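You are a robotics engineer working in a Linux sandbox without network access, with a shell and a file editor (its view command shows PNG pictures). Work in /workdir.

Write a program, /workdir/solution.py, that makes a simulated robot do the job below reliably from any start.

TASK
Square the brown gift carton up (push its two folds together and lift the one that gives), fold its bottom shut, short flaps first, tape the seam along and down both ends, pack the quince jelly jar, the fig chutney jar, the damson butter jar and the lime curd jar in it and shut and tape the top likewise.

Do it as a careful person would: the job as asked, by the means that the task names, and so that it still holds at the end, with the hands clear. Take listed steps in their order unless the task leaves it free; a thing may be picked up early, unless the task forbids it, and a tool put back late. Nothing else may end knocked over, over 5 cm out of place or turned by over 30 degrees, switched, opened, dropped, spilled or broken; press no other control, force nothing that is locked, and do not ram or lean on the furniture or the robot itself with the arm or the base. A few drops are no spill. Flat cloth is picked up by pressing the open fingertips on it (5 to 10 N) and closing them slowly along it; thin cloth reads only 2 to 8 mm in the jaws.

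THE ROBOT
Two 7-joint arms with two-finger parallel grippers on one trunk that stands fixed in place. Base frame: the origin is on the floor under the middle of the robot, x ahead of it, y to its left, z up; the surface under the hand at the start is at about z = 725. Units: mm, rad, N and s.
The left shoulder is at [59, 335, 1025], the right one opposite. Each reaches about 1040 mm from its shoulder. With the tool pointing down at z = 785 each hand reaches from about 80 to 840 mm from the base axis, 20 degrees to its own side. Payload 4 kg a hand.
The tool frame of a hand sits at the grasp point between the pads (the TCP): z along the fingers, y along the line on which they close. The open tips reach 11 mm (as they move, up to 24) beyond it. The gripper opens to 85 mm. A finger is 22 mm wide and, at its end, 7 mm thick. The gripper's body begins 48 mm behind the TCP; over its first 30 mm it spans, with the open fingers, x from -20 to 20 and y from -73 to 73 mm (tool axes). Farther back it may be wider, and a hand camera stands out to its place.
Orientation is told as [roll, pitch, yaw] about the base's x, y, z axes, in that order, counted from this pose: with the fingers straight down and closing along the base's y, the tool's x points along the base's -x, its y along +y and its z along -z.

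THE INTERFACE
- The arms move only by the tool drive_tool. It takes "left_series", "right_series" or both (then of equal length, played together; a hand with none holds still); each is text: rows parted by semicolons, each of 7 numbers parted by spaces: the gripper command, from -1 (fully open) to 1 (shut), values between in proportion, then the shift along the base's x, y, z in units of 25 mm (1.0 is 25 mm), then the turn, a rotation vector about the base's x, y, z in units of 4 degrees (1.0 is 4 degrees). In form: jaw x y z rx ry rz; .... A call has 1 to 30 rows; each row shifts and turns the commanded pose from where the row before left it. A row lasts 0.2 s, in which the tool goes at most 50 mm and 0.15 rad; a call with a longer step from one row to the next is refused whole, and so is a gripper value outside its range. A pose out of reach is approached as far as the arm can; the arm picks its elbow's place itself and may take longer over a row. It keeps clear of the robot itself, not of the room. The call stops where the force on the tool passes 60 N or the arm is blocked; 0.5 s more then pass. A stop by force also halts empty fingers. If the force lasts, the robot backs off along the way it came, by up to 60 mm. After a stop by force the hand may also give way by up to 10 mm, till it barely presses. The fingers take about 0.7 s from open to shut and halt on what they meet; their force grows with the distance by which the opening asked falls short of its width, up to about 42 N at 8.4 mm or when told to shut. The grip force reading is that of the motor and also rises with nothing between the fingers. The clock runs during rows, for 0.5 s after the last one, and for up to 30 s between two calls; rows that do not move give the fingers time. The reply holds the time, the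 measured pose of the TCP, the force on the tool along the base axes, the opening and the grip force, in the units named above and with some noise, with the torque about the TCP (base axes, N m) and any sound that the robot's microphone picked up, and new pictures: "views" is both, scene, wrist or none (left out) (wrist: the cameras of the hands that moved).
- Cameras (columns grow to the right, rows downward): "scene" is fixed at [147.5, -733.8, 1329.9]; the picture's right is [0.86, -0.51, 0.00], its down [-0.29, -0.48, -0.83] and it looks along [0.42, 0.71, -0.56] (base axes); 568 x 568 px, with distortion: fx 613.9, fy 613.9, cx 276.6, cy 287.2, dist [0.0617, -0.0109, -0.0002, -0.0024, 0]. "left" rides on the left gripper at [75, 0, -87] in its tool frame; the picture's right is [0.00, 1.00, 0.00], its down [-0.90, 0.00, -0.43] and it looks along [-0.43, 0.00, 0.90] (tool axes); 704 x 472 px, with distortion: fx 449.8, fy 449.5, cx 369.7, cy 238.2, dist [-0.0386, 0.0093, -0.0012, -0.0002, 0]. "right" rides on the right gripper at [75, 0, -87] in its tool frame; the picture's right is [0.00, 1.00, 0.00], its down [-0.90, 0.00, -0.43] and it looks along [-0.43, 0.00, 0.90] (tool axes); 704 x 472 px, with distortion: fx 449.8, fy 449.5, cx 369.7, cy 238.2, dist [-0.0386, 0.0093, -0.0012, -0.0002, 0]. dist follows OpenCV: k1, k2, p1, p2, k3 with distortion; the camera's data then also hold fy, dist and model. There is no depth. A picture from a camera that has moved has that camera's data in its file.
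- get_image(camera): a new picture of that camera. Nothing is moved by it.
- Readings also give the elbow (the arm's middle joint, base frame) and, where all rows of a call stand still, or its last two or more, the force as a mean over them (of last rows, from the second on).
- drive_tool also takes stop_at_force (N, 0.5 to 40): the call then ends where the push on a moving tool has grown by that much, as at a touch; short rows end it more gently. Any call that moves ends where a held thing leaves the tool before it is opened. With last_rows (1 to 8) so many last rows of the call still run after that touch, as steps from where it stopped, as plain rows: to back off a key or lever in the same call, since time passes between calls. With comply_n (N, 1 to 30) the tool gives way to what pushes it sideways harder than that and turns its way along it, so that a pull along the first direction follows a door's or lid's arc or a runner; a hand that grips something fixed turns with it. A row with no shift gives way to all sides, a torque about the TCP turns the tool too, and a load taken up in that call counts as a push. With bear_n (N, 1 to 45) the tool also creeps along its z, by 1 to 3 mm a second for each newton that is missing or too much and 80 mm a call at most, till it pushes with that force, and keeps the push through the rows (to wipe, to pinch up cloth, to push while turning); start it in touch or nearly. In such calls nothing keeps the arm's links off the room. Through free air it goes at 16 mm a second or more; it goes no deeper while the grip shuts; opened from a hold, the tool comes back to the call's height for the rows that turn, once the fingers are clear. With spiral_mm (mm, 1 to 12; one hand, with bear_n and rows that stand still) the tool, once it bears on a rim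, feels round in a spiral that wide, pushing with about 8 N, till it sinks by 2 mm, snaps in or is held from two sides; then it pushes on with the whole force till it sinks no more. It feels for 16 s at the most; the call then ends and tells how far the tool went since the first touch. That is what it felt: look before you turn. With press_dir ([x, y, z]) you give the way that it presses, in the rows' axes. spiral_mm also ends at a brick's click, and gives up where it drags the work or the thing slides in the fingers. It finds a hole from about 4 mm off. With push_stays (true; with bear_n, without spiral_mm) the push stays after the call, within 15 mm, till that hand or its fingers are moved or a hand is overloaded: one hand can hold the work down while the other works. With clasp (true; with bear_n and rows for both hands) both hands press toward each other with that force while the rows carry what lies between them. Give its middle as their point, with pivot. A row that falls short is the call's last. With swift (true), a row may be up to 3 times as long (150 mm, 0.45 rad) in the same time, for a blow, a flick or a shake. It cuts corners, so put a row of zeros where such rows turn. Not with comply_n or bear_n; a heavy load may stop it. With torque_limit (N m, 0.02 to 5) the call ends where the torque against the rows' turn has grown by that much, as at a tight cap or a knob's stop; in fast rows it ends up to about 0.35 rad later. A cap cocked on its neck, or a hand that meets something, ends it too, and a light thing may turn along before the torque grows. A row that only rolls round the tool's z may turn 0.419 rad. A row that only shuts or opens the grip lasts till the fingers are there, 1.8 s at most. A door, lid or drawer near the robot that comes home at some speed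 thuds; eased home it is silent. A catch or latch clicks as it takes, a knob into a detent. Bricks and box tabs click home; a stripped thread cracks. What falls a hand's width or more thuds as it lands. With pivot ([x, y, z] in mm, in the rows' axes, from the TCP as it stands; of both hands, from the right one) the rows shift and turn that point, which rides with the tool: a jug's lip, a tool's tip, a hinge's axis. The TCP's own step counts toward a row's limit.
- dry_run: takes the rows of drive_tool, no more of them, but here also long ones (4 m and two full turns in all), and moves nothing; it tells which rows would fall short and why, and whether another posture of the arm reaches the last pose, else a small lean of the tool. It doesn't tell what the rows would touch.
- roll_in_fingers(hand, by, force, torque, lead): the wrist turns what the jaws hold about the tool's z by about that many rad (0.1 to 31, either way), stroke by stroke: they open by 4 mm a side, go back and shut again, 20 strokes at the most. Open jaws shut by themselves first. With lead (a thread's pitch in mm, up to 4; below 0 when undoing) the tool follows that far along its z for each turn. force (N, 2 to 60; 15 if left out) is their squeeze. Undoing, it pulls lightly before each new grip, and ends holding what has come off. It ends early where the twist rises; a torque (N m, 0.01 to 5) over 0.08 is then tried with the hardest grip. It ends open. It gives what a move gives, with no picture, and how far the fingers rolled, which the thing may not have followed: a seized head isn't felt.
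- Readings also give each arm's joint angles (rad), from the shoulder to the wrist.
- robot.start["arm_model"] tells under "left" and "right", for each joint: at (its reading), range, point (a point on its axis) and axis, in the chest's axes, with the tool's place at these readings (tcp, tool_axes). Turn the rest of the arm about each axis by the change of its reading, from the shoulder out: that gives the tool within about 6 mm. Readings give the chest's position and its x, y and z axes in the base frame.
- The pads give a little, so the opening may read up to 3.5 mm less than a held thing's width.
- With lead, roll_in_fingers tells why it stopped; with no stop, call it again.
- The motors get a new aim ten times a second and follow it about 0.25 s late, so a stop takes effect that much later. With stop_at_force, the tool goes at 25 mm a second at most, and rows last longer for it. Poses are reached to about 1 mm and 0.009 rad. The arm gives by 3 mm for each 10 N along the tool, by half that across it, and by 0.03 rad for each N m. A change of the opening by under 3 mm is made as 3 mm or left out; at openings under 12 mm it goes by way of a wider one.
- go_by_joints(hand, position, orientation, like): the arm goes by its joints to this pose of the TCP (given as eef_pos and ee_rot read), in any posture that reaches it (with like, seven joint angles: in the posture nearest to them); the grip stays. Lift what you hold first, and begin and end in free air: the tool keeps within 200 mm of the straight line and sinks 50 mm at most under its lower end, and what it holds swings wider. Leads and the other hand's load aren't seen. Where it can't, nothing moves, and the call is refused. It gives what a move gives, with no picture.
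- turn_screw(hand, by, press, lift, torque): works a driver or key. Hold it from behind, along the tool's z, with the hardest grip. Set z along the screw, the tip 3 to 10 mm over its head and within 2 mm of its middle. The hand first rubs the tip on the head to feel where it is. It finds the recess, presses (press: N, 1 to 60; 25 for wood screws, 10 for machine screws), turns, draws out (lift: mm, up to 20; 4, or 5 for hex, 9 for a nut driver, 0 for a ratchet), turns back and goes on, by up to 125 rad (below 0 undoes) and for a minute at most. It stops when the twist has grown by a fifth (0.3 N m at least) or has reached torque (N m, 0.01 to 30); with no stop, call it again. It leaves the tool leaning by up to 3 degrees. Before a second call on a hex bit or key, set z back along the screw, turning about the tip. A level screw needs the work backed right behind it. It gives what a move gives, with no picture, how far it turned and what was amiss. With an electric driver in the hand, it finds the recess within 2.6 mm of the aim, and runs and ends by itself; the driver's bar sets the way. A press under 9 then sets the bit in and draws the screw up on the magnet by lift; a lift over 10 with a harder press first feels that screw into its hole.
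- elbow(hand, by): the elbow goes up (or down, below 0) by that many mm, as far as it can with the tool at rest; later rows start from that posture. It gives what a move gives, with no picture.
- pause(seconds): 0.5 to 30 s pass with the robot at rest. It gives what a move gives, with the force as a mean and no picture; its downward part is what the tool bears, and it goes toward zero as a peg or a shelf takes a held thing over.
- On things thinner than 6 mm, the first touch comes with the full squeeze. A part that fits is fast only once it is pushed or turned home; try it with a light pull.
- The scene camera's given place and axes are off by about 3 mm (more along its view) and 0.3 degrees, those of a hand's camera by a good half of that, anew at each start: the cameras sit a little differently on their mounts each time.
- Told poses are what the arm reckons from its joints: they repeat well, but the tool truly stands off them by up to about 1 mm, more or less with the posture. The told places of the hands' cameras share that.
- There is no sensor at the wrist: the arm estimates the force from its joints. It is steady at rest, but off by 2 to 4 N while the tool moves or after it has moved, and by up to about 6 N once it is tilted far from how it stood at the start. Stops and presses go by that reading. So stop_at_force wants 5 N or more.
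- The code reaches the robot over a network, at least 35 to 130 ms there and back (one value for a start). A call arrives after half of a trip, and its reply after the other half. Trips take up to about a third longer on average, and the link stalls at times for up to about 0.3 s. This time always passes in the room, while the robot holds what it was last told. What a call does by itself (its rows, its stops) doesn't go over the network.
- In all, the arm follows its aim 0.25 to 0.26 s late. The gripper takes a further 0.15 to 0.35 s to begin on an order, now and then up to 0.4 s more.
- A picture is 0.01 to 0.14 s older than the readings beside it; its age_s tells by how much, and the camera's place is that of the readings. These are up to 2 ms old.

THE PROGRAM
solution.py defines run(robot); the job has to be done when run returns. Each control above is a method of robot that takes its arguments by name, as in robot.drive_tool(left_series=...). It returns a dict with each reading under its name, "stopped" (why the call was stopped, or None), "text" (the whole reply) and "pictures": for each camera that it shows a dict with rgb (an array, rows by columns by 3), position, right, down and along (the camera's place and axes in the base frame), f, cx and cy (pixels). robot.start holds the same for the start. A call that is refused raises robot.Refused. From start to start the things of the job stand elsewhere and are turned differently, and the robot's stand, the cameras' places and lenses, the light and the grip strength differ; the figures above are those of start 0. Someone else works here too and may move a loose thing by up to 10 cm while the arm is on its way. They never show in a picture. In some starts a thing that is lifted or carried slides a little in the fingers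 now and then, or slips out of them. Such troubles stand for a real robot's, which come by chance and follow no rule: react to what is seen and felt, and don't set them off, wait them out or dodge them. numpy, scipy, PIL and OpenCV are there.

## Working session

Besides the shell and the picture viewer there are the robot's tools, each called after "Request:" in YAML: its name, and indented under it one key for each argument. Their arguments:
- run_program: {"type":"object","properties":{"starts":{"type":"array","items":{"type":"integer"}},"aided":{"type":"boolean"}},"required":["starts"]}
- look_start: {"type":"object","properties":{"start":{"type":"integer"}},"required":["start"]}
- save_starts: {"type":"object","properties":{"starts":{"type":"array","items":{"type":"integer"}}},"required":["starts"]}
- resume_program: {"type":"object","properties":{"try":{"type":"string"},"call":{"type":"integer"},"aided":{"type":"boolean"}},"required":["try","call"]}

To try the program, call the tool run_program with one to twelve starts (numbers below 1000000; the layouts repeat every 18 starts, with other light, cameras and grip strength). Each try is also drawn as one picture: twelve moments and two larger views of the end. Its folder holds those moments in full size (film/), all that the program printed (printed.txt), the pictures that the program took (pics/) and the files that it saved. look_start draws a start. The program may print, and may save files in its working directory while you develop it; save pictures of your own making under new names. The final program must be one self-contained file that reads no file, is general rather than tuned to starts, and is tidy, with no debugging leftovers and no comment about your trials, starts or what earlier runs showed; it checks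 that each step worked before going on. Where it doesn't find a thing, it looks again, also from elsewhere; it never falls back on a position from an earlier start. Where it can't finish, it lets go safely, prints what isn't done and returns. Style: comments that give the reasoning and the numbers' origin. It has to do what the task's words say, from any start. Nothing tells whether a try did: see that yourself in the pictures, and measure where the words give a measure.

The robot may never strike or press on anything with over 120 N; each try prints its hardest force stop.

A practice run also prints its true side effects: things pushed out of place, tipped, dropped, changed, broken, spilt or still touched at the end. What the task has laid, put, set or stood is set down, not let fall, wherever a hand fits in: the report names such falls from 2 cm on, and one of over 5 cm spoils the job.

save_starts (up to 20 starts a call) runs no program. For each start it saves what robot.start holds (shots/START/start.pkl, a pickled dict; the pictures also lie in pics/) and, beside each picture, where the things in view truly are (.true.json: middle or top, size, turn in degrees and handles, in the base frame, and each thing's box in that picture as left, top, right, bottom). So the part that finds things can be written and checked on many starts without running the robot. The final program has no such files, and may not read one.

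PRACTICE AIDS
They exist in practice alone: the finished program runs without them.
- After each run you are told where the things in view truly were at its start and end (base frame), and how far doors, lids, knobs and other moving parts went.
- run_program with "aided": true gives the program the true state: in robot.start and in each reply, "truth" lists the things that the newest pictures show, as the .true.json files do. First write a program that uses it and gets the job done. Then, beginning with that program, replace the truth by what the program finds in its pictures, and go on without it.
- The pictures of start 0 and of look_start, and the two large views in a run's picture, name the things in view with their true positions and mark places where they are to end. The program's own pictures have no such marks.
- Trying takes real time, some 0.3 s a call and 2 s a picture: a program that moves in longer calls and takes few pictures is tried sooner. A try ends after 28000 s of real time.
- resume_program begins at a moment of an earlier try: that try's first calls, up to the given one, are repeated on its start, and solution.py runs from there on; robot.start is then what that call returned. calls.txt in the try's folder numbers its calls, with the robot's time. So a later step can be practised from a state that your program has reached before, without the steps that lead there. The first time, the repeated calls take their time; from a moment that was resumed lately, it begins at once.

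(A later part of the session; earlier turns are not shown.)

```bash
cd /workdir && cat src/a_core.py src/b_things.py
```

```text
"""Square up a flat gift carton, tape its bottom, pack four jars, and tape its top.

Units are mm, degrees and N unless a name says otherwise; positions are in the base frame.
The carton is worked at one station between the arms, its seam running away from the robot:
the left hand works its near and left side, the right hand its far and right side.
"""
import re
from collections import namedtuple
from contextlib import suppress
from functools import partial
from itertools import product

import cv2
import numpy as np
from scipy.spatial.transform import Rotation

# ---------------------------------------------------------------- geometry

EX, EY, UP = np.eye(3)
DOWN = np.diag([-1.0, 1.0, -1.0])  # tool axes with the fingers down, closing along y
HANDS = ("left", "right")
SIDE = {"left": 1, "right": -1}


class Trouble(Exception):
    """A step did not work; the message says what was seen or felt."""


class OutOfReach(Trouble):
    """A hand ended far from its aim."""


def vec(*values):
    return np.array(values, float)


def unit(v):
    return v / np.linalg.norm(v)


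def sin(degrees):
    return np.sin(np.radians(degrees))


def cos(degrees):
    return np.cos(np.radians(degrees))


def turn(axis, degrees):
    return Rotation.from_rotvec(axis * np.radians(degrees)).as_matrix()


def heading(v):
    return np.degrees(np.arctan2(v[1], v[0]))


def wrap(degrees, period=360.0):
    return (degrees + period / 2) % period - period / 2


def at_height(p, z):
    return vec(p[0], p[1], z)


def flat_distance(a, b):
    return np.hypot(a[0] - b[0], a[1] - b[1])


def yawed(degrees):
    """Fingers down; at 0 the hand's camera is on the side toward the robot."""
    return turn(UP, degrees) @ DOWN


def leaning(side, lean, yaw):
    """Fingers down at this yaw, then the wrist leant to the left (side +1) or right (-1)."""
    return turn(EX, -side * lean) @ yawed(yaw)


def tip(side, opening=0.0):
    """The edge of the fingertips on the camera's side (+1) or the other (-1), in tool axes.

    The fingers are 22 wide and swing on 57 mm links: their ends lie 24 beyond the TCP
    when shut and 11 when fully open.
    """
    return vec(11 * side, 0, 57 * np.sqrt(1 - (opening / 114 - 0.103) ** 2) - 32.7)


class Frame:
    """Where a thing is on the level: its origin and its turn about the vertical."""

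    def __init__(self, origin, yaw):
        self.origin, self.yaw, self.axes = vec(*origin), yaw, turn(UP, yaw)

    def at(self, x, y, z=0.0):
        return self.origin + self.axes @ vec(x, y, z)

    def waypoint(self, point, axes, part=np.zeros(3), opening=None):
        """The waypoint that brings a part of the hand to a point; point and axes in this frame."""
        axes = self.axes @ axes
        return self.at(*point) - axes @ part, axes, opening


# ---------------------------------------------------------------- the arms

OPEN, SHUT = 85.0, 0.0
CAMERA = vec(75, 0, -87)  # in tool axes
# Resting places beside the station, and joint angles that reach them with the elbow up and
# a little outward. Every step starts from this posture, so that the arm, which picks its
# elbow's place itself, goes through the step clear of its joint limits and of the other arm.
REST = {"left": vec(450, 150, 1080), "right": vec(480, -430, 1080)}
POSTURE = {"left": (-0.17, 0.42, -0.92, 1.39, 0.33, 1.49, 2.40),
           "right": (-0.97, 0.57, -1.29, 1.38, 0.55, 1.58, 2.87)}


class Arms:
    """Moves the hands through waypoints (position, axes[, opening]); None keeps a part as it is."""

    def __init__(self, robot):
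        self.robot = robot
        self.reading = robot.start
        self.opening = {hand: min(OPEN, self.width(hand)) for hand in HANDS}
        self.aim = {hand: self.pose(hand) for hand in HANDS}
        self.sounds = []

    def pose(self, hand):
        axes = Rotation.from_euler("xyz", self.reading[hand + "_ee_rot"]).as_matrix() @ DOWN
        return vec(*self.reading[hand + "_eef_pos"]), axes

    def force(self, hand):
        return vec(*self.reading[hand + "_force"])

    def torque(self, hand):
        return vec(*self.reading[hand + "_wrist_torque"])

    def width(self, hand):
        return self.reading[hand + "_grip_width"]

    def span(self):
        return abs(self.pose("left")[0][1] - self.pose("right")[0][1])

    def note(self, reply):
        self.reading = reply
        for heard in re.findall(r"^heard: (.*)$", reply["text"], re.M):
            self.sounds += heard.split(", ")
        return reply

    def settle(self, *hands):
        """Count the next moves from where these hands really are, as the robot does after a stop."""
        for hand in hands:
            self.aim[hand] = self.pose(hand)

    def _rows(self, paths, step, swing):
        """Cut the waypoints into rows of at most step mm and swing rad, as absolute poses."""
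        now = {hand: (*self.aim[hand], self.opening[hand]) for hand in paths}
        rows = []
        for points in zip(*paths.values()):
            goal, shift, spin = {}, {}, {}
            for hand, point in zip(paths, points):
                goal[hand] = tuple(old if new is None else new
                                   for old, new in zip(now[hand], (*point, None)))
                shift[hand] = goal[hand][0] - now[hand][0]
                spin[hand] = Rotation.from_matrix(goal[hand][1] @ now[hand][1].T).as_rotvec()
            count = int(np.ceil(max(max(np.linalg.norm(shift[hand]) / step,
                                        np.linalg.norm(spin[hand]) / swing, 0.5)
                                    for hand in paths) - 1e-6))
            for k in range(1, count + 1):
                rows.append({hand: (now[hand][0] + shift[hand] * k / count,
                                    Rotation.from_rotvec(spin[hand] * k / count).as_matrix() @ now[hand][1],
                                    goal[hand][2]) for hand in paths})
            now = goal
        return rows

    def _series(self, hand, rows):
        text, (p, axes) = [], self.aim[hand]
        for row in rows:
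            q, next_axes, opening = row[hand]
            spin = Rotation.from_matrix(next_axes @ axes.T).as_rotvec(degrees=True)
            numbers = (1 - 2 * opening / OPEN, *((q - p) / 25), *(spin / 4))
            text.append(" ".join(f"{n:.4f}" for n in numbers))
            p, axes = q, next_axes
        return ";".join(text)

    def move(self, left=None, right=None, step=40.0, swing=0.14, rest=0, carrying=(), **options):
        """Play the waypoints, then stand still for rest rows. True if stop_at_force ended it.

        The robot also stops where it believes that a held thing has left a hand. That counts
        only for the hands named in carrying: fingers that leave a flap set it off as well.
        """
        paths = {hand: path for hand, path in zip(HANDS, (left, right)) if path}
        rows = self._rows(paths, step, swing)
        rows += rows[-1:] * rest
        goal, false_alarms = rows[-1], 0
        while rows:
            now, rows = rows[:30], rows[30:]
            series = {hand + "_series": self._series(hand, now) for hand in paths}
            try:
                reply = self.note(self.robot.drive_tool(**series, **options))
            except self.robot.Refused as refusal:
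                raise Trouble(f"a move was refused: {refusal}") from None
            why = reply["stopped"]
            where = re.search(r"stopped in row (\d+)(?: \((\w+) hand\))?", reply["text"])
            done = min(int(where[1]), len(now)) if why and where else len(now)
            for hand in paths:
                self.aim[hand], self.opening[hand] = now[done - 1][hand][:2], now[done - 1][hand][2]
                if f"{hand} hand out of reach" in reply["text"]:
                    self.settle(hand)
            if why:
                # After a stop the robot counts from the measured poses, which ends an idle hand's press.
                pressing = {hand: [self.aim[hand]] for hand in HANDS if hand not in paths
                            and np.linalg.norm(self.aim[hand][0] - self.pose(hand)[0]) > 1.5}
                self.settle(*HANDS)
                if "as much as was asked" not in why and "left the tool" not in why:
                    raise Trouble(f"a move was stopped: {why}")
                if pressing:
                    self.move(**pressing)
                if "as much as was asked" in why:
                    return True
                false_alarms += 1
                if where and where[2] in carrying or false_alarms > 5:
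                    raise Trouble("what was carried left the hand")
                rows = now[done - 1:] + rows
            rows = self._rows({hand: [row[hand] for row in rows] for hand in paths}, step + 1, swing + 0.005)
        for hand in paths:
            if np.linalg.norm(self.pose(hand)[0] - goal[hand][0]) > 40:
                self.settle(hand)
                raise OutOfReach(f"the {hand} hand did not get to its aim")
        return False

    def go(self, hand, *waypoints, **options):
        return self.move(**{hand: waypoints}, **options)

    def both(self, waypoint, stages, **options):
        """Move both hands alike: waypoint(side, *stage) gives each hand's part in each stage."""
        return self.move(**{hand: [waypoint(SIDE[hand], *stage) for stage in stages]
                            for hand in HANDS}, **options)

    def shift(self, hand, by, **options):
        return self.go(hand, (self.aim[hand][0] + by, None), **options)

    def withdraw(self, hand, distance):
        self.shift(hand, -self.aim[hand][1][:, 2] * distance)

    def press(self, hand, force, depth, unloaded, step=1.5):
        """Lower a hand, by no more than depth, till it bears down with this force.

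        The reading is only steady at rest, hence the steps. The hand then keeps its aim
        below the surface, so the press lasts while the other hand works.
        """
        for _ in range(int(depth / step)):
            if self.force(hand)[2] - unloaded >= force:
                break
            self.shift(hand, -step * UP, rest=1)
        return self.force(hand)[2] - unloaded

    def grip(self, hand, opening):
        """Drive the jaws to an opening and return the width that they end at."""
        self.go(hand, (None, None, opening), rest=3)
        return self.width(hand)

    def wait(self, seconds):
        self.note(self.robot.pause(seconds=seconds))

    def rest(self, hand, yaw):
        """Take a hand that is in free air to its resting place and posture, at this yaw.

        The left wrist reaches yaws from 0 to 270, the right one from 0 to -270.
        """
        p = self.aim[hand][0]
        with suppress(OutOfReach):  # a hand left at an odd angle goes the rest by its joints
            self.go(hand, (at_height(p, max(p[2], 1000)), None), (REST[hand], None))
        like = [*POSTURE[hand][:6], POSTURE[hand][6] - float(np.radians(abs(yaw)))]
        try:
            self.note(self.robot.go_by_joints(hand=hand, position=REST[hand].tolist(), like=like,
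                                              orientation=[0.0, 0.0, float(np.radians(wrap(yaw)))]))
        except self.robot.Refused as refusal:
            raise Trouble(f"the {hand} arm cannot reach its resting posture: {refusal}") from None
        self.settle(hand)

    def look(self, hand, camera_at, yaw, tilt):
        """A picture from a given place of the hand's camera, with the fingers open.

        The camera sits 25 degrees askew on the hand, so at that tilt it looks straight down.
        A picture tells where it was taken from, so one from short of that place will do.
        """
        axes = turn(UP, yaw) @ turn(EY, tilt) @ DOWN
        with suppress(OutOfReach):
            self.go(hand, (camera_at - axes @ CAMERA, axes, OPEN), rest=1, views="wrist")
        return self.reading["pictures"][hand]



# ---------------------------------------------------------------- the things, as measured

TABLE = 725.0
# The carton. Its frame has x along the seam, away from the robot; sizes run from crease to
# crease in the middle of the board.
BOARD = 3.5
HALF_LENGTH, HALF_WIDTH, WALL, FLAP = 97.0, 72.0, 96.0, 71.0
CREASES = {"bottom": TABLE + 167, "top": TABLE + 98}  # height of the end that is being shut
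# Lying flat it has x along its creases, toward the top flaps, and its short wall on the left.
FLAT_LONG, FLAT_SHORT, HALF_TUBE = 190.0, 140.0, 119.5
HALF_FLAT = (FLAT_LONG + FLAT_SHORT) / 2
# The jars, with the hue of each lid in degrees.
JARS = {"quince jelly": 55, "fig chutney": 280, "damson butter": 212, "lime curd": 110}
# The colour of what is in each: its hue, how far from that it may be, and its least chroma.
CONTENTS = {"quince jelly": (26, 12, 0.43), "fig chutney": (2, 17, 0.08),
            "damson butter": (322, 22, 0.06), "lime curd": (65, 12, 0.2)}
# Where each jar goes in the carton, and the hand's yaw: a diamond leaves the fingers room
# beside every jar, and the hand's camera looks outward over the nearest wall.
PACKING = {"quince jelly": (0, -37, 270), "fig chutney": (0, 37, 90),
           "damson butter": (46, 0, 0), "lime curd": (-46, 0, 180)}
JAR_RADIUS = 25.0
LID_HEIGHT, JAR_AXIS = TABLE + 66, TABLE + 29  # in the tray, standing and lying
TRAY_RIM = np.array([(x * a, y * b, 0) for x, y in ((1, 1), (-1, 1), (-1, -1), (1, -1))
                     for a, b in ((95, 88), (83, 100))[::x * y]], float)
# The tape gun lies on its side. Its frame has x from the handle to the head and z upward.
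GUN_HEIGHT = TABLE + 29
HUB, HUB_RADIUS = vec(35, 10, 27), 35.0  # top of the red hub in the tape roll
HANDLE = (-153, -20, -28, -6)  # from and to in x, and in y
# Discs (x, y, radius) that cover its outline.
GUN_DISCS = ((35, 10, 52), (110, -15, 25), (141, -51, 18), (-35, -10, 25), (-90, -17, 15), (-142, -17, 15))
ROLLER = vec(141.3, -51, 0)
HEEL = ROLLER - 29 * UP  # the end of the roller that lies on the table
# The hand's pose in that frame: as near the head as the fingers fit, and slanted, since the
# pads then touch a longer piece of the handle and hold a third more torque.
Hold = namedtuple("Hold", "point axes")
HOLD = Hold(vec(-50, -18, 0), turn(EY, 20) @ yawed(180))


def slid(along, across, sag):
    """The hold after the gun has slid in the fingers and its head has sagged by an angle."""
    return Hold(HOLD.point - (along, across, 0), turn(EY, -sag) @ HOLD.axes)
```

Request:
run_program:
  starts: [31,140,141,142,143,144,145,146]
  aided: true

```text
start 31: the program ran to its end; ended at 1312 s after 584 calls; force stops 0; side effects: none; picture: runs/071_start31/film.png
truly, at the start (base frame, mm): brown gift carton middle [535.0, -37.0, 727.0], turned -84.0 degrees; quince jelly jar middle [429.0, 274.0, 760.0], turned -110.0 degrees; brown gift carton inside top [493.0, -41.0, 798.0], turned -84.0 degrees; fig chutney jar middle [417.0, 189.0, 760.0], turned -101.0 degrees; damson butter jar middle [518.0, 261.0, 760.0], turned -92.0 degrees; lime curd jar middle [506.0, 176.0, 760.0], turned -83.0 degrees; brown gift carton left bottom flap middle [453.0, -20.0, 733.0], turned to 0.0 degrees (shut 90.0, open 0.0); brown gift carton front bottom flap middle [452.0, -45.0, 727.0], turned to 0.0 degrees (shut 90.0, open 0.0); brown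 gift carton left wall middle [533.0, -12.0, 733.0], turned to 2.0 degrees (shut 90.0, open 0.0); yellow jar tray middle [468.0, 225.0, 731.0], turned -98.0 degrees; brown gift carton back bottom flap middle [466.0, -185.0, 736.0], turned to 0.0 degrees (shut 90.0, open 0.0); teal shorts middle [660.0, 513.0, 761.0], its own corners (two of the hem, then the upper outer ends) [[621.0, 465.0, 730.0], [731.0, 485.0, 730.0], [748.0, 462.0, 754.0], [618.0, 422.0, 734.0]], the middle of its top edge [746.0, 505.0, 774.0], 20% lying open; brown gift carton back wall middle [549.0, -176.0, 736.0], turned to 178.0 degrees (shut 90.0, open 0.0); brown gift carton left top flap middle [612.0, -4.0, 733.0], turned to 0.0 degrees (shut 90.0, open 0.0); brown gift carton front top flap middle [618.0, -29.0, 727.0], turned to 0.0 degrees (shut 90.0, open 0.0); shallow washing tub middle [670.0, 515.0, 743.0], turned 0.0 degrees
truly, at the end (base frame, mm): brown gift carton middle [498.0, -234.0, 775.0], turned 180.0 degrees; lime curd jar middle [449.0, -164.0, 763.0], turned -83.0 degrees; red tape gun middle [467.0, -357.0, 754.0], turned 2.0 degrees; brown gift carton front top flap middle [498.0, -198.0, 823.0], turned to 90.3 degrees (shut 90.0, open 0.0); yellow jar tray middle [468.0, 225.0, 731.0], turned -98.0 degrees; brown gift carton right top flap middle [434.0, -161.0, 819.0], turned to 90.0 degrees (shut 90.0, open 0.0); brown gift carton back top flap middle [492.0, -126.0, 823.0], turned to 90.3 degrees (shut 90.0, open 0.0); brown gift carton left top flap middle [557.0, -164.0, 819.0], turned to 90.0 degrees (shut 90.0, open 0.0); brown gift carton back wall middle [493.0, -90.0, 775.0], turned to 92.6 degrees (shut 90.0, open 0.0); brown gift carton right wall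 middle [399.0, -162.0, 775.0], turned to 87.4 degrees (shut 90.0, open 0.0); brown gift carton left wall middle [592.0, -162.0, 775.0], turned to 87.4 degrees (shut 90.0, open 0.0); brown gift carton back bottom flap middle [492.0, -126.0, 727.0], turned to 90.0 degrees (shut 90.0, open 0.0)
truly, parts that move: brown gift carton left bottom flap turns from 90 (shut) to 0 (open) degrees: 0 at the start, 0 to 101.2 on the way, 89.7 at the end; brown gift carton front bottom flap turns from 90 (shut) to 0 (open) degrees: 0 at the start, -1.5 to 90.6 on the way, 90 at the end; brown gift carton left wall turns from 90 (shut) to 0 (open) degrees: 2 at the start, 2 to 135 on the way, 87.4 at the end; brown gift carton back bottom flap turns from 90 (shut) to 0 (open) degrees: 0 at the start, -2.6 to 90.4 on the way, 90 at the end; brown gift carton back wall turns from 90 (shut) to 0 (open) degrees: 178 at the start, 45 to 178 on the way, 92.6 at the end; brown gift carton left top flap turns from 90 (shut) to 0 (open) degrees: 0 at the start, 0 to 97.4 on the way, 90 at the end; brown gift carton front top flap turns from 90 (shut) to 0 (open) degrees: 0 at the start, -65.6 to 90.5 on the way, 90.3 at the end; brown gift carton right wall turns from 90 (shut) to 0 (open) degrees: 2 at the start, 2 to 135 on the way, 87.4 at the end
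shut and tape the bottom: what was carried left the hand
The carton is packed, shut and taped.

start 140: the program ran to its end; ended at 1180 s after 530 calls; force stops 0; side effects: none; picture: runs/071_start140/film.png
truly, at the start (base frame, mm): brown gift carton middle [498.0, -177.0, 727.0], turned -99.0 degrees; quince jelly jar middle [485.0, 128.0, 760.0], turned -90.0 degrees; brown gift carton inside top [456.0, -171.0, 798.0], turned -99.0 degrees; fig chutney jar middle [503.0, 44.0, 760.0], turned -81.0 degrees; damson butter jar middle [573.0, 147.0, 760.0], turned -72.0 degrees; lime curd jar middle [591.0, 63.0, 760.0], turned -63.0 degrees; brown gift carton back wall middle [476.0, -315.0, 736.0], turned to 178.0 degrees (shut 90.0, open 0.0); brown gift carton left wall middle [502.0, -152.0, 733.0], turned to 2.0 degrees (shut 90.0, open 0.0); brown gift carton back bottom flap middle [393.0, -302.0, 736.0], turned to 0.0 degrees (shut 90.0, open 0.0); brown gift carton back top flap middle [558.0, -329.0, 736.0], turned to 0.0 degrees (shut 90.0, open 0.0); brown gift carton left bottom flap middle [423.0, -140.0, 733.0], turned to 0.0 degrees (shut 90.0, open 0.0); brown gift carton front bottom flap middle [415.0, -164.0, 727.0], turned to 0.0 degrees (shut 90.0, open 0.0); brown gift carton left top flap middle [581.0, -165.0, 733.0], turned to 0.0 degrees (shut 90.0, open 0.0); brown gift carton front top flap middle [581.0, -191.0, 727.0], turned to 0.0 degrees (shut 90.0, open 0.0); brown gift carton right bottom flap middle [393.0, -327.0, 729.0], turned to -0.0 degrees (shut 90.0, open 0.0); yellow jar tray middle [538.0, 95.0, 731.0], turned -78.0 degrees
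truly, at the end (base frame, mm): brown gift carton middle [483.0, -272.0, 775.0], turned 180.0 degrees; lime curd jar middle [432.0, -199.0, 763.0], turned -63.0 degrees; brown gift carton front top flap middle [483.0, -236.0, 823.0], turned to 90.3 degrees (shut 90.0, open 0.0); red tape gun middle [520.0, -518.0, 754.0], turned -3.0 degrees; brown gift carton left top flap middle [541.0, -201.0, 819.0], turned to 89.9 degrees (shut 90.0, open 0.0); brown gift carton right top flap middle [418.0, -198.0, 819.0], turned to 89.9 degrees (shut 90.0, open 0.0); yellow jar tray middle [538.0, 95.0, 731.0], turned -78.0 degrees; brown gift carton back top flap middle [476.0, -164.0, 823.0], turned to 90.3 degrees (shut 90.0, open 0.0); brown gift carton left wall middle [576.0, -200.0, 775.0], turned to 87.3 degrees (shut 90.0, open 0.0); brown gift carton right wall middle [383.0, -200.0, 775.0], turned to 87.3 degrees (shut 90.0, open 0.0); brown gift carton back wall middle [476.0, -128.0, 775.0], turned to 92.7 degrees (shut 90.0, open 0.0); brown gift carton back bottom flap middle [476.0, -164.0, 727.0], turned to 90.0 degrees (shut 90.0, open 0.0)
truly, parts that move: brown gift carton back wall turns from 90 (shut) to 0 (open) degrees: 178 at the start, 45 to 178 on the way, 92.7 at the end; brown gift carton left wall turns from 90 (shut) to 0 (open) degrees: 2 at the start, 2 to 135 on the way, 87.3 at the end; brown gift carton back bottom flap turns from 90 (shut) to 0 (open) degrees: 0 at the start, -3.3 to 90.3 on the way, 90 at the end; brown gift carton back top flap turns from 90 (shut) to 0 (open) degrees: 0 at the start, -65.2 to 90.3 on the way, 90.3 at the end; brown gift carton left bottom flap turns from 90 (shut) to 0 (open) degrees: 0 at the start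, 0 to 98.7 on the way, 89.7 at the end; brown gift carton front bottom flap turns from 90 (shut) to 0 (open) degrees: 0 at the start, -1.5 to 90.6 on the way, 90 at the end; brown gift carton left top flap turns from 90 (shut) to 0 (open) degrees: 0 at the start, 0 to 99.2 on the way, 89.9 at the end; brown gift carton front top flap turns from 90 (shut) to 0 (open) degrees: 0 at the start, -66.7 to 90.6 on the way, 90.3 at the end
The carton is packed, shut and taped.

start 141: the program ran to its end; ended at 1202 s after 552 calls; force stops 0; side effects: none; picture: runs/071_start141/film.png
truly, at the start (base frame, mm): brown gift carton middle [444.0, -229.0, 727.0], turned -91.0 degrees; quince jelly jar middle [600.0, -14.0, 760.0], turned 96.0 degrees; brown gift carton inside top [402.0, -228.0, 798.0], turned -91.0 degrees; fig chutney jar middle [574.0, 68.0, 760.0], turned 105.0 degrees; damson butter jar middle [514.0, -42.0, 760.0], turned 114.0 degrees; lime curd jar middle [488.0, 40.0, 760.0], turned 123.0 degrees; yellow jar tray middle [544.0, 13.0, 731.0], turned 108.0 degrees; brown gift carton back top flap middle [524.0, -371.0, 736.0], turned to 0.0 degrees (shut 90.0, open 0.0); brown gift carton right top flap middle [520.0, -396.0, 729.0], turned to -0.0 degrees (shut 90.0, open 0.0); brown gift carton back wall middle [441.0, -369.0, 736.0], turned to 178.0 degrees (shut 90.0, open 0.0); brown gift carton right wall middle [440.0, -394.0, 729.0], turned to 2.0 degrees (shut 90.0, open 0.0); brown gift carton front top flap middle [528.0, -231.0, 727.0], turned to 0.0 degrees (shut 90.0, open 0.0); brown gift carton left top flap middle [524.0, -206.0, 733.0], turned to 0.0 degrees (shut 90.0, open 0.0); brown gift carton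 back bottom flap middle [357.0, -367.0, 736.0], turned to 0.0 degrees (shut 90.0, open 0.0); brown gift carton left wall middle [444.0, -204.0, 733.0], turned to 2.0 degrees (shut 90.0, open 0.0); brown gift carton right bottom flap middle [360.0, -392.0, 729.0], turned to -0.0 degrees (shut 90.0, open 0.0)
truly, at the end (base frame, mm): brown gift carton middle [472.0, -293.0, 775.0], turned -180.0 degrees; lime curd jar middle [422.0, -221.0, 763.0], turned 124.0 degrees; brown gift carton front top flap middle [472.0, -257.0, 823.0], turned to 90.3 degrees (shut 90.0, open 0.0); brown gift carton left top flap middle [530.0, -222.0, 819.0], turned to 90.0 degrees (shut 90.0, open 0.0); brown gift carton right top flap middle [407.0, -219.0, 819.0], turned to 90.0 degrees (shut 90.0, open 0.0); red tape gun middle [421.0, -557.0, 754.0], turned -2.0 degrees; brown gift carton back top flap middle [465.0, -185.0, 823.0], turned to 90.3 degrees (shut 90.0, open 0.0); brown gift carton left wall middle [565.0, -220.0, 775.0], turned to 87.3 degrees (shut 90.0, open 0.0); brown gift carton right wall middle [371.0, -221.0, 775.0], turned to 87.3 degrees (shut 90.0, open 0.0); yellow jar tray middle [544.0, 13.0, 731.0], turned 108.0 degrees; brown gift carton back wall middle [465.0, -149.0, 775.0], turned to 92.7 degrees (shut 90.0, open 0.0); teal shorts middle [611.0, 363.0, 761.0], its own corners (two of the hem, then the upper outer ends) [[571.0, 315.0, 730.0], [681.0, 335.0, 730.0], [698.0, 312.0, 754.0], [568.0, 271.0, 734.0]], the middle of its top edge [696.0, 355.0, 774.0], 20% lying open; brown gift carton back bottom flap middle [465.0, -185.0, 727.0], turned to 90.0 degrees (shut 90.0, open 0.0); shallow washing tub middle [620.0, 365.0, 743.0], turned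 0.0 degrees; parcel leaflet middle [792.0, -258.0, 858.0], turned -88.0 degrees
truly, parts that move: brown gift carton back top flap turns from 90 (shut) to 0 (open) degrees: 0 at the start, -65.6 to 90.3 on the way, 90.3 at the end; brown gift carton right top flap turns from 90 (shut) to 0 (open) degrees: -0 at the start, -0 to 98.3 on the way, 90 at the end; brown gift carton back wall turns from 90 (shut) to 0 (open) degrees: 178 at the start, 45 to 178 on the way, 92.7 at the end; brown gift carton right wall turns from 90 (shut) to 0 (open) degrees: 2 at the start, 2 to 135 on the way, 87.3 at the end; brown gift carton front top flap turns from 90 (shut) to 0 (open) degrees: 0 at the start, -65.8 to 90.6 on the way, 90.3 at the end; brown gift carton left top flap turns from 90 (shut) to 0 (open) degrees: 0 at the start, 0 to 99.5 on the way, 90 at the end; brown gift carton back bottom flap turns from 90 (shut) to 0 (open) degrees: 0 at the start, -3.8 to 90.3 on the way, 90 at the end; brown gift carton left wall turns from 90 (shut) to 0 (open) degrees: 2 at the start, 2 to 135 on the way, 87.3 at the end
The carton is packed, shut and taped.

start 142: the program ran to its end; ended at 1173 s after 510 calls; force stops 0; side effects: none; picture: runs/071_start142/film.png
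truly, at the start (base frame, mm): brown gift carton middle [529.0, -128.0, 727.0], turned -87.0 degrees; quince jelly jar middle [549.0, 172.0, 760.0], turned -97.0 degrees; brown gift carton inside top [487.0, -130.0, 798.0], turned -87.0 degrees; fig chutney jar middle [556.0, 86.0, 760.0], turned -88.0 degrees; damson butter jar middle [638.0, 179.0, 760.0], turned -79.0 degrees; lime curd jar middle [646.0, 94.0, 760.0], turned -70.0 degrees; brown gift carton back wall middle [536.0, -268.0, 736.0], turned to 178.0 degrees (shut 90.0, open 0.0); brown gift carton back bottom flap middle [452.0, -271.0, 736.0], turned to 0.0 degrees (shut 90.0, open 0.0); brown gift carton right wall middle [537.0, -293.0, 729.0], turned to 2.0 degrees (shut 90.0, open 0.0); brown gift carton right bottom flap middle [457.0, -296.0, 729.0], turned to -0.0 degrees (shut 90.0, open 0.0); brown gift carton front bottom flap middle [446.0, -132.0, 727.0], turned to 0.0 degrees (shut 90.0, open 0.0); brown gift carton left wall middle [528.0, -103.0, 733.0], turned to 2.0 degrees (shut 90.0, open 0.0); brown gift carton left bottom flap middle [449.0, -106.0, 733.0], turned to 0.0 degrees (shut 90.0, open 0.0); brown gift carton back top flap middle [619.0, -264.0, 736.0], turned to 0.0 degrees (shut 90.0, open 0.0); brown gift carton right top flap middle [617.0, -289.0, 729.0], turned to -0.0 degrees (shut 90.0, open 0.0); brown gift carton front top flap middle [613.0, -124.0, 727.0], turned to 0.0 degrees (shut 90.0, open 0.0)
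truly, at the end (base frame, mm): brown gift carton middle [479.0, -271.0, 775.0], turned -180.0 degrees; fig chutney jar middle [474.0, -159.0, 759.0], turned -87.0 degrees; lime curd jar middle [428.0, -199.0, 763.0], turned -70.0 degrees; brown gift carton back top flap middle [472.0, -156.0, 845.0], turned to 52.7 degrees (shut 90.0, open 0.0); brown gift carton front top flap middle [479.0, -243.0, 845.0], turned to 52.7 degrees (shut 90.0, open 0.0); brown gift carton right top flap middle [414.0, -198.0, 820.0], turned to 88.7 degrees (shut 90.0, open 0.0); brown gift carton left top flap middle [537.0, -200.0, 820.0], turned to 88.7 degrees (shut 90.0, open 0.0); brown gift carton right wall middle [379.0, -200.0, 775.0], turned to 87.2 degrees (shut 90.0, open 0.0); brown gift carton back wall middle [472.0, -128.0, 775.0], turned to 92.7 degrees (shut 90.0, open 0.0); brown gift carton left wall middle [572.0, -198.0, 775.0], turned to 87.3 degrees (shut 90.0, open 0.0); brown gift carton right bottom flap middle [414.0, -198.0, 730.0], turned to 89.7 degrees (shut 90.0, open 0.0); brown gift carton back bottom flap middle [472.0, -163.0, 727.0], turned to 90.0 degrees (shut 90.0, open 0.0)
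truly, parts that move: brown gift carton back wall turns from 90 (shut) to 0 (open) degrees: 178 at the start, 45 to 178 on the way, 92.7 at the end; brown gift carton back bottom flap turns from 90 (shut) to 0 (open) degrees: 0 at the start, -3.2 to 90.3 on the way, 90 at the end; brown gift carton right wall turns from 90 (shut) to 0 (open) degrees: 2 at the start, 2 to 135 on the way, 87.2 at the end; brown gift carton right bottom flap turns from 90 (shut) to 0 (open) degrees: -0 at the start, -4.5 to 99.9 on the way, 89.7 at the end; brown gift carton front bottom flap turns from 90 (shut) to 0 (open) degrees: 0 at the start, -1.5 to 90.6 on the way, 90 at the end; brown gift carton left wall turns from 90 (shut) to 0 (open) degrees: 2 at the start, 2 to 135 on the way, 87.3 at the end; brown gift carton left bottom flap turns from 90 (shut) to 0 (open) degrees: 0 at the start, 0 to 99.4 on the way, 89.7 at the end; brown gift carton back top flap turns from 90 (shut) to 0 (open) degrees: 0 at the start, -64.6 to 90.3 on the way, 52.7 at the end
shut and tape the top: what was carried left the hand
shut and tape the top: the tape gun is not to be seen
shut and tape the top: the tape gun is not to be seen
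shut and tape the top: the tape gun is not to be seen
shut and tape the top: the tape gun is not to be seen
shut and tape the top: the tape gun is not to be seen
Not done: shut and tape the top

start 143: the program ran to its end; ended at 1209 s after 533 calls; force stops 0; side effects: none; picture: runs/071_start143/film.png
truly, at the start (base frame, mm): brown gift carton middle [478.0, -160.0, 727.0], turned -97.0 degrees; quince jelly jar middle [424.0, 155.0, 760.0], turned -123.0 degrees; brown gift carton inside top [436.0, -154.0, 798.0], turned -97.0 degrees; fig chutney jar middle [393.0, 75.0, 760.0], turned -114.0 degrees; damson butter jar middle [508.0, 123.0, 760.0], turned -105.0 degrees; lime curd jar middle [476.0, 42.0, 760.0], turned -96.0 degrees; yellow jar tray middle [450.0, 99.0, 731.0], turned -111.0 degrees; brown gift carton left wall middle [481.0, -135.0, 733.0], turned to 2.0 degrees (shut 90.0, open 0.0); brown gift carton left top flap middle [560.0, -145.0, 733.0], turned to 0.0 degrees (shut 90.0, open 0.0); brown gift carton front top flap middle [561.0, -171.0, 727.0], turned to 0.0 degrees (shut 90.0, open 0.0); brown gift carton back wall middle [460.0, -298.0, 736.0], turned to 178.0 degrees (shut 90.0, open 0.0); brown gift carton back top flap middle [543.0, -309.0, 736.0], turned to 0.0 degrees (shut 90.0, open 0.0); teal shorts middle [660.0, 363.0, 761.0], its own corners (two of the hem, then the upper outer ends) [[621.0, 315.0, 730.0], [731.0, 335.0, 730.0], [748.0, 312.0, 754.0], [618.0, 272.0, 734.0]], the middle of its top edge [746.0, 355.0, 774.0], 20% lying open; brown gift carton left bottom flap middle [402.0, -124.0, 733.0], turned to 0.0 degrees (shut 90.0, open 0.0); brown gift carton front bottom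 flap middle [395.0, -149.0, 727.0], turned to 0.0 degrees (shut 90.0, open 0.0); brown gift carton right wall middle [457.0, -324.0, 729.0], turned to 2.0 degrees (shut 90.0, open 0.0)
truly, at the end (base frame, mm): brown gift carton middle [481.0, -275.0, 775.0], turned 180.0 degrees; lime curd jar middle [435.0, -203.0, 763.0], turned -98.0 degrees; brown gift carton front top flap middle [481.0, -239.0, 823.0], turned to 90.3 degrees (shut 90.0, open 0.0); brown gift carton left top flap middle [539.0, -205.0, 819.0], turned to 90.0 degrees (shut 90.0, open 0.0); brown gift carton right top flap middle [417.0, -201.0, 819.0], turned to 90.0 degrees (shut 90.0, open 0.0); red tape gun middle [481.0, -570.0, 754.0], turned 9.0 degrees; yellow jar tray middle [450.0, 99.0, 731.0], turned -111.0 degrees; brown gift carton back top flap middle [475.0, -167.0, 823.0], turned to 90.3 degrees (shut 90.0, open 0.0); brown gift carton left wall middle [575.0, -203.0, 775.0], turned to 87.3 degrees (shut 90.0, open 0.0); brown gift carton right wall middle [381.0, -202.0, 775.0], turned to 87.3 degrees (shut 90.0, open 0.0); brown gift carton back wall middle [475.0, -131.0, 775.0], turned to 92.7 degrees (shut 90.0, open 0.0); teal shorts middle [660.0, 363.0, 761.0], its own corners (two of the hem, then the upper outer ends) [[621.0, 315.0, 730.0], [731.0, 335.0, 730.0], [748.0, 312.0, 754.0], [618.0, 272.0, 734.0]], the middle of its top edge [746.0, 355.0, 774.0], 20% lying open; brown gift carton back bottom flap middle [475.0, -167.0, 727.0], turned to 90.0 degrees (shut 90.0, open 0.0)
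truly, parts that move: brown gift carton left wall turns from 90 (shut) to 0 (open) degrees: 2 at the start, 2 to 135 on the way, 87.3 at the end; brown gift carton left top flap turns from 90 (shut) to 0 (open) degrees: 0 at the start, 0 to 99.2 on the way, 90 at the end; brown gift carton front top flap turns from 90 (shut) to 0 (open) degrees: 0 at the start, -66.3 to 90.6 on the way, 90.3 at the end; brown gift carton back wall turns from 90 (shut) to 0 (open) degrees: 178 at the start, 45 to 178 on the way, 92.7 at the end; brown gift carton back top flap turns from 90 (shut) to 0 (open) degrees: 0 at the start, -65.2 to 90.3 on the way, 90.3 at the end; brown gift carton left bottom flap turns from 90 (shut) to 0 (open) degrees: 0 at the start, 0 to 99.3 on the way, 89.7 at the end; brown gift carton front bottom flap turns from 90 (shut) to 0 (open) degrees: 0 at the start, -1.5 to 90.6 on the way, 90 at the end; brown gift carton right wall turns from 90 (shut) to 0 (open) degrees: 2 at the start, 2 to 135 on the way, 87.3 at the end
The carton is packed, shut and taped.

start 144: the program ran to its end; ended at 1167 s after 531 calls; force stops 0; side effects: none; picture: runs/071_start144/film.png
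truly, at the start (base frame, mm): brown gift carton middle [524.0, -174.0, 727.0], turned -74.0 degrees; quince jelly jar middle [526.0, 157.0, 760.0], turned -144.0 degrees; brown gift carton inside top [483.0, -185.0, 798.0], turned -74.0 degrees; fig chutney jar middle [469.0, 93.0, 760.0], turned -135.0 degrees; damson butter jar middle [593.0, 97.0, 760.0], turned -126.0 degrees; lime curd jar middle [536.0, 33.0, 760.0], turned -117.0 degrees; brown gift carton left bottom flap middle [440.0, -171.0, 733.0], turned to 0.0 degrees (shut 90.0, open 0.0); yellow jar tray middle [531.0, 95.0, 731.0], turned -132.0 degrees; brown gift carton front bottom flap middle [443.0, -196.0, 727.0], turned to 0.0 degrees (shut 90.0, open 0.0); brown gift carton left wall middle [517.0, -149.0, 733.0], turned to 2.0 degrees (shut 90.0, open 0.0); teal shorts middle [660.0, 363.0, 761.0], its own corners (two of the hem, then the upper outer ends) [[621.0, 315.0, 730.0], [731.0, 335.0, 730.0], [748.0, 312.0, 754.0], [618.0, 272.0, 734.0]], the middle of its top edge [746.0, 355.0, 774.0], 20% lying open; brown gift carton back bottom flap middle [480.0, -331.0, 736.0], turned to 0.0 degrees (shut 90.0, open 0.0); brown gift carton back wall middle [561.0, -308.0, 736.0], turned to 178.0 degrees (shut 90.0, open 0.0); brown gift carton right bottom flap middle [491.0, -354.0, 729.0], turned to -0.0 degrees (shut 90.0, open 0.0); brown gift carton left top flap middle [594.0, -128.0, 733.0], turned to 0.0 degrees (shut 90.0, open 0.0); shallow washing tub middle [670.0, 365.0, 743.0], turned 0.0 degrees
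truly, at the end (base frame, mm): brown gift carton middle [478.0, -272.0, 775.0], turned 180.0 degrees; lime curd jar middle [428.0, -200.0, 763.0], turned 153.0 degrees; brown gift carton front top flap middle [478.0, -236.0, 823.0], turned to 90.3 degrees (shut 90.0, open 0.0); red tape gun middle [478.0, -527.0, 754.0], turned -5.0 degrees; brown gift carton left top flap middle [536.0, -202.0, 819.0], turned to 89.9 degrees (shut 90.0, open 0.0); brown gift carton right top flap middle [414.0, -199.0, 819.0], turned to 89.9 degrees (shut 90.0, open 0.0); yellow jar tray middle [531.0, 95.0, 731.0], turned -132.0 degrees; brown gift carton back top flap middle [472.0, -164.0, 823.0], turned to 90.3 degrees (shut 90.0, open 0.0); brown gift carton left wall middle [572.0, -201.0, 775.0], turned to 87.3 degrees (shut 90.0, open 0.0); brown gift carton right wall middle [378.0, -200.0, 775.0], turned to 87.3 degrees (shut 90.0, open 0.0); brown gift carton back wall middle [472.0, -129.0, 775.0], turned to 92.7 degrees (shut 90.0, open 0.0); teal shorts middle [660.0, 363.0, 761.0], its own corners (two of the hem, then the upper outer ends) [[621.0, 315.0, 730.0], [731.0, 335.0, 730.0], [748.0, 312.0, 754.0], [618.0, 272.0, 734.0]], the middle of its top edge [746.0, 355.0, 774.0], 20% lying open; brown gift carton back bottom flap middle [472.0, -164.0, 727.0], turned to 90.0 degrees (shut 90.0, open 0.0)
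truly, parts that move: brown gift carton left bottom flap turns from 90 (shut) to 0 (open) degrees: 0 at the start, 0 to 97.1 on the way, 89.7 at the end; brown gift carton front bottom flap turns from 90 (shut) to 0 (open) degrees: 0 at the start, -1.5 to 90.5 on the way, 90 at the end; brown gift carton left wall turns from 90 (shut) to 0 (open) degrees: 2 at the start, 2 to 135 on the way, 87.3 at the end; brown gift carton back bottom flap turns from 90 (shut) to 0 (open) degrees: 0 at the start, -3.1 to 90.3 on the way, 90 at the end; brown gift carton back wall turns from 90 (shut) to 0 (open) degrees: 178 at the start, 45 to 178 on the way, 92.7 at the end; brown gift carton right bottom flap turns from 90 (shut) to 0 (open) degrees: -0 at the start, -6 to 98.3 on the way, 89.7 at the end; brown gift carton left top flap turns from 90 (shut) to 0 (open) degrees: 0 at the start, 0 to 99.1 on the way, 89.9 at the end; brown gift carton right wall turns from 90 (shut) to 0 (open) degrees: 2 at the start, 2 to 135 on the way, 87.3 at the end
The carton is packed, shut and taped.

start 145: the program ran to its end; ended at 1331 s after 601 calls; force stops 0; side effects: none; picture: runs/071_start145/film.png
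truly, at the start (base frame, mm): brown gift carton middle [585.0, -184.0, 727.0], turned -84.0 degrees; quince jelly jar middle [600.0, 128.0, 760.0], turned 160.0 degrees; brown gift carton inside top [543.0, -189.0, 798.0], turned -84.0 degrees; fig chutney jar middle [515.0, 140.0, 760.0], turned 169.0 degrees; damson butter jar middle [588.0, 39.0, 760.0], turned 178.0 degrees; lime curd jar middle [502.0, 51.0, 760.0], turned -173.0 degrees; brown gift carton left bottom flap middle [502.0, -168.0, 733.0], turned to 0.0 degrees (shut 90.0, open 0.0); brown gift carton front bottom flap middle [501.0, -193.0, 727.0], turned to 0.0 degrees (shut 90.0, open 0.0); brown gift carton back bottom flap middle [516.0, -332.0, 736.0], turned to 0.0 degrees (shut 90.0, open 0.0); brown gift carton left wall middle [582.0, -159.0, 733.0], turned to 2.0 degrees (shut 90.0, open 0.0); brown gift carton back wall middle [600.0, -323.0, 736.0], turned to 178.0 degrees (shut 90.0, open 0.0); yellow jar tray middle [551.0, 89.0, 731.0], turned 172.0 degrees; brown gift carton left top flap middle [661.0, -151.0, 733.0], turned to 0.0 degrees (shut 90.0, open 0.0); brown gift carton front top flap middle [668.0, -175.0, 727.0], turned to 0.0 degrees (shut 90.0, open 0.0); brown gift carton back top flap middle [683.0, -314.0, 736.0], turned to 0.0 degrees (shut 90.0, open 0.0); red tape gun middle [512.0, -542.0, 754.0], turned 20.0 degrees
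truly, at the end (base frame, mm): brown gift carton middle [483.0, -274.0, 775.0], turned -180.0 degrees; lime curd jar middle [434.0, -203.0, 763.0], turned -172.0 degrees; brown gift carton front top flap middle [483.0, -238.0, 823.0], turned to 90.3 degrees (shut 90.0, open 0.0); red tape gun middle [524.0, -548.0, 754.0], turned 19.0 degrees; brown gift carton left top flap middle [541.0, -203.0, 819.0], turned to 90.0 degrees (shut 90.0, open 0.0); brown gift carton right top flap middle [419.0, -201.0, 819.0], turned to 90.0 degrees (shut 90.0, open 0.0); brown gift carton back top flap middle [477.0, -166.0, 823.0], turned to 90.3 degrees (shut 90.0, open 0.0); yellow jar tray middle [551.0, 89.0, 731.0], turned 172.0 degrees; brown gift carton right wall middle [383.0, -202.0, 775.0], turned to 87.3 degrees (shut 90.0, open 0.0); brown gift carton left wall middle [577.0, -202.0, 775.0], turned to 87.3 degrees (shut 90.0, open 0.0); brown gift carton back wall middle [477.0, -130.0, 775.0], turned to 92.7 degrees (shut 90.0, open 0.0); brown gift carton back bottom flap middle [477.0, -166.0, 727.0], turned to 90.0 degrees (shut 90.0, open 0.0)
truly, parts that move: brown gift carton left bottom flap turns from 90 (shut) to 0 (open) degrees: 0 at the start, 0 to 98.7 on the way, 89.7 at the end; brown gift carton front bottom flap turns from 90 (shut) to 0 (open) degrees: 0 at the start, -1.5 to 90.6 on the way, 90 at the end; brown gift carton back bottom flap turns from 90 (shut) to 0 (open) degrees: 0 at the start, -3.2 to 90.3 on the way, 90 at the end; brown gift carton left wall turns from 90 (shut) to 0 (open) degrees: 2 at the start, 2 to 135 on the way, 87.3 at the end; brown gift carton back wall turns from 90 (shut) to 0 (open) degrees: 178 at the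 start, 45 to 178 on the way, 92.7 at the end; brown gift carton left top flap turns from 90 (shut) to 0 (open) degrees: 0 at the start, 0 to 99.7 on the way, 90 at the end; brown gift carton front top flap turns from 90 (shut) to 0 (open) degrees: 0 at the start, -66.5 to 90.6 on the way, 90.3 at the end; brown gift carton back top flap turns from 90 (shut) to 0 (open) degrees: 0 at the start, -65.2 to 90.3 on the way, 90.3 at the end
shut and tape the top: the gun is not in the hand as it should be
The carton is packed, shut and taped.

start 146: the program ran to its end; ended at 1232 s after 558 calls; force stops 0; side effects: none; picture: runs/071_start146/film.png
truly, at the start (base frame, mm): quince jelly jar middle [432.0, 168.0, 760.0], turned 179.0 degrees; brown gift carton inside top [515.0, -115.0, 798.0], turned 177.0 degrees; fig chutney jar middle [347.0, 153.0, 760.0], turned -172.0 degrees; damson butter jar middle [448.0, 80.0, 760.0], turned -163.0 degrees; lime curd jar middle [364.0, 64.0, 760.0], turned -154.0 degrees; brown gift carton left top flap middle [535.0, -238.0, 733.0], turned to 0.0 degrees (shut 90.0, open 0.0); brown gift carton left wall middle [538.0, -158.0, 733.0], turned to 2.0 degrees (shut 90.0, open 0.0); brown gift carton front top flap middle [509.0, -241.0, 727.0], turned to 0.0 degrees (shut 90.0, open 0.0); brown gift carton back top flap middle [369.0, -234.0, 736.0], turned to 0.0 degrees (shut 90.0, open 0.0); brown gift carton left bottom flap middle [542.0, -78.0, 733.0], turned to 0.0 degrees (shut 90.0, open 0.0); brown gift carton back wall middle [373.0, -150.0, 736.0], turned to 178.0 degrees (shut 90.0, open 0.0); brown gift carton front bottom flap middle [517.0, -73.0, 727.0], turned to 0.0 degrees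 (shut 90.0, open 0.0); brown gift carton right top flap middle [345.0, -229.0, 729.0], turned to -0.0 degrees (shut 90.0, open 0.0); brown gift carton right wall middle [348.0, -149.0, 729.0], turned to 2.0 degrees (shut 90.0, open 0.0); brown gift carton back bottom flap middle [377.0, -66.0, 736.0], turned to 0.0 degrees (shut 90.0, open 0.0); brown gift carton right bottom flap middle [352.0, -69.0, 729.0], turned to -0.0 degrees (shut 90.0, open 0.0)
truly, at the end (base frame, mm): brown gift carton middle [481.0, -272.0, 775.0], turned -180.0 degrees; lime curd jar middle [434.0, -201.0, 763.0], turned -150.0 degrees; brown gift carton front top flap middle [481.0, -236.0, 823.0], turned to 90.3 degrees (shut 90.0, open 0.0); red tape gun middle [480.0, -557.0, 754.0], turned -1.0 degrees; brown gift carton left top flap middle [539.0, -201.0, 819.0], turned to 90.0 degrees (shut 90.0, open 0.0); brown gift carton right top flap middle [417.0, -199.0, 819.0], turned to 90.0 degrees (shut 90.0, open 0.0); yellow jar tray middle [398.0, 116.0, 731.0], turned -169.0 degrees; brown gift carton back top flap middle [475.0, -164.0, 823.0], turned to 90.3 degrees (shut 90.0, open 0.0); brown gift carton left wall middle [575.0, -200.0, 775.0], turned to 87.3 degrees (shut 90.0, open 0.0); brown gift carton right wall middle [381.0, -200.0, 775.0], turned to 87.3 degrees (shut 90.0, open 0.0); brown gift carton back wall middle [474.0, -128.0, 775.0], turned to 92.7 degrees (shut 90.0, open 0.0); teal shorts middle [660.0, 363.0, 761.0], its own corners (two of the hem, then the upper outer ends) [[621.0, 315.0, 730.0], [731.0, 335.0, 730.0], [748.0, 312.0, 754.0], [618.0, 272.0, 734.0]], the middle of its top edge [746.0, 355.0, 774.0], 20% lying open; brown gift carton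 back bottom flap middle [475.0, -164.0, 727.0], turned to 90.0 degrees (shut 90.0, open 0.0)
truly, parts that move: brown gift carton left top flap turns from 90 (shut) to 0 (open) degrees: 0 at the start, 0 to 98.7 on the way, 90 at the end; brown gift carton left wall turns from 90 (shut) to 0 (open) degrees: 2 at the start, 2 to 135 on the way, 87.3 at the end; brown gift carton front top flap turns from 90 (shut) to 0 (open) degrees: 0 at the start, -65.6 to 90.6 on the way, 90.3 at the end; brown gift carton back top flap turns from 90 (shut) to 0 (open) degrees: 0 at the start, -65.1 to 90.3 on the way, 90.3 at the end; brown gift carton left bottom flap turns from 90 (shut) to 0 (open) degrees: 0 at the start, 0 to 100.3 on the way, 89.7 at the end; brown gift carton back wall turns from 90 (shut) to 0 (open) degrees: 178 at the start, 45 to 178 on the way, 92.7 at the end; brown gift carton front bottom flap turns from 90 (shut) to 0 (open) degrees: 0 at the start, -1.5 to 90.6 on the way, 90 at the end; brown gift carton right top flap turns from 90 (shut) to 0 (open) degrees: -0 at the start, -0.1 to 98.5 on the way, 90 at the end
pack the fig chutney jar: what was carried left the hand
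The carton is packed, shut and taped.
```

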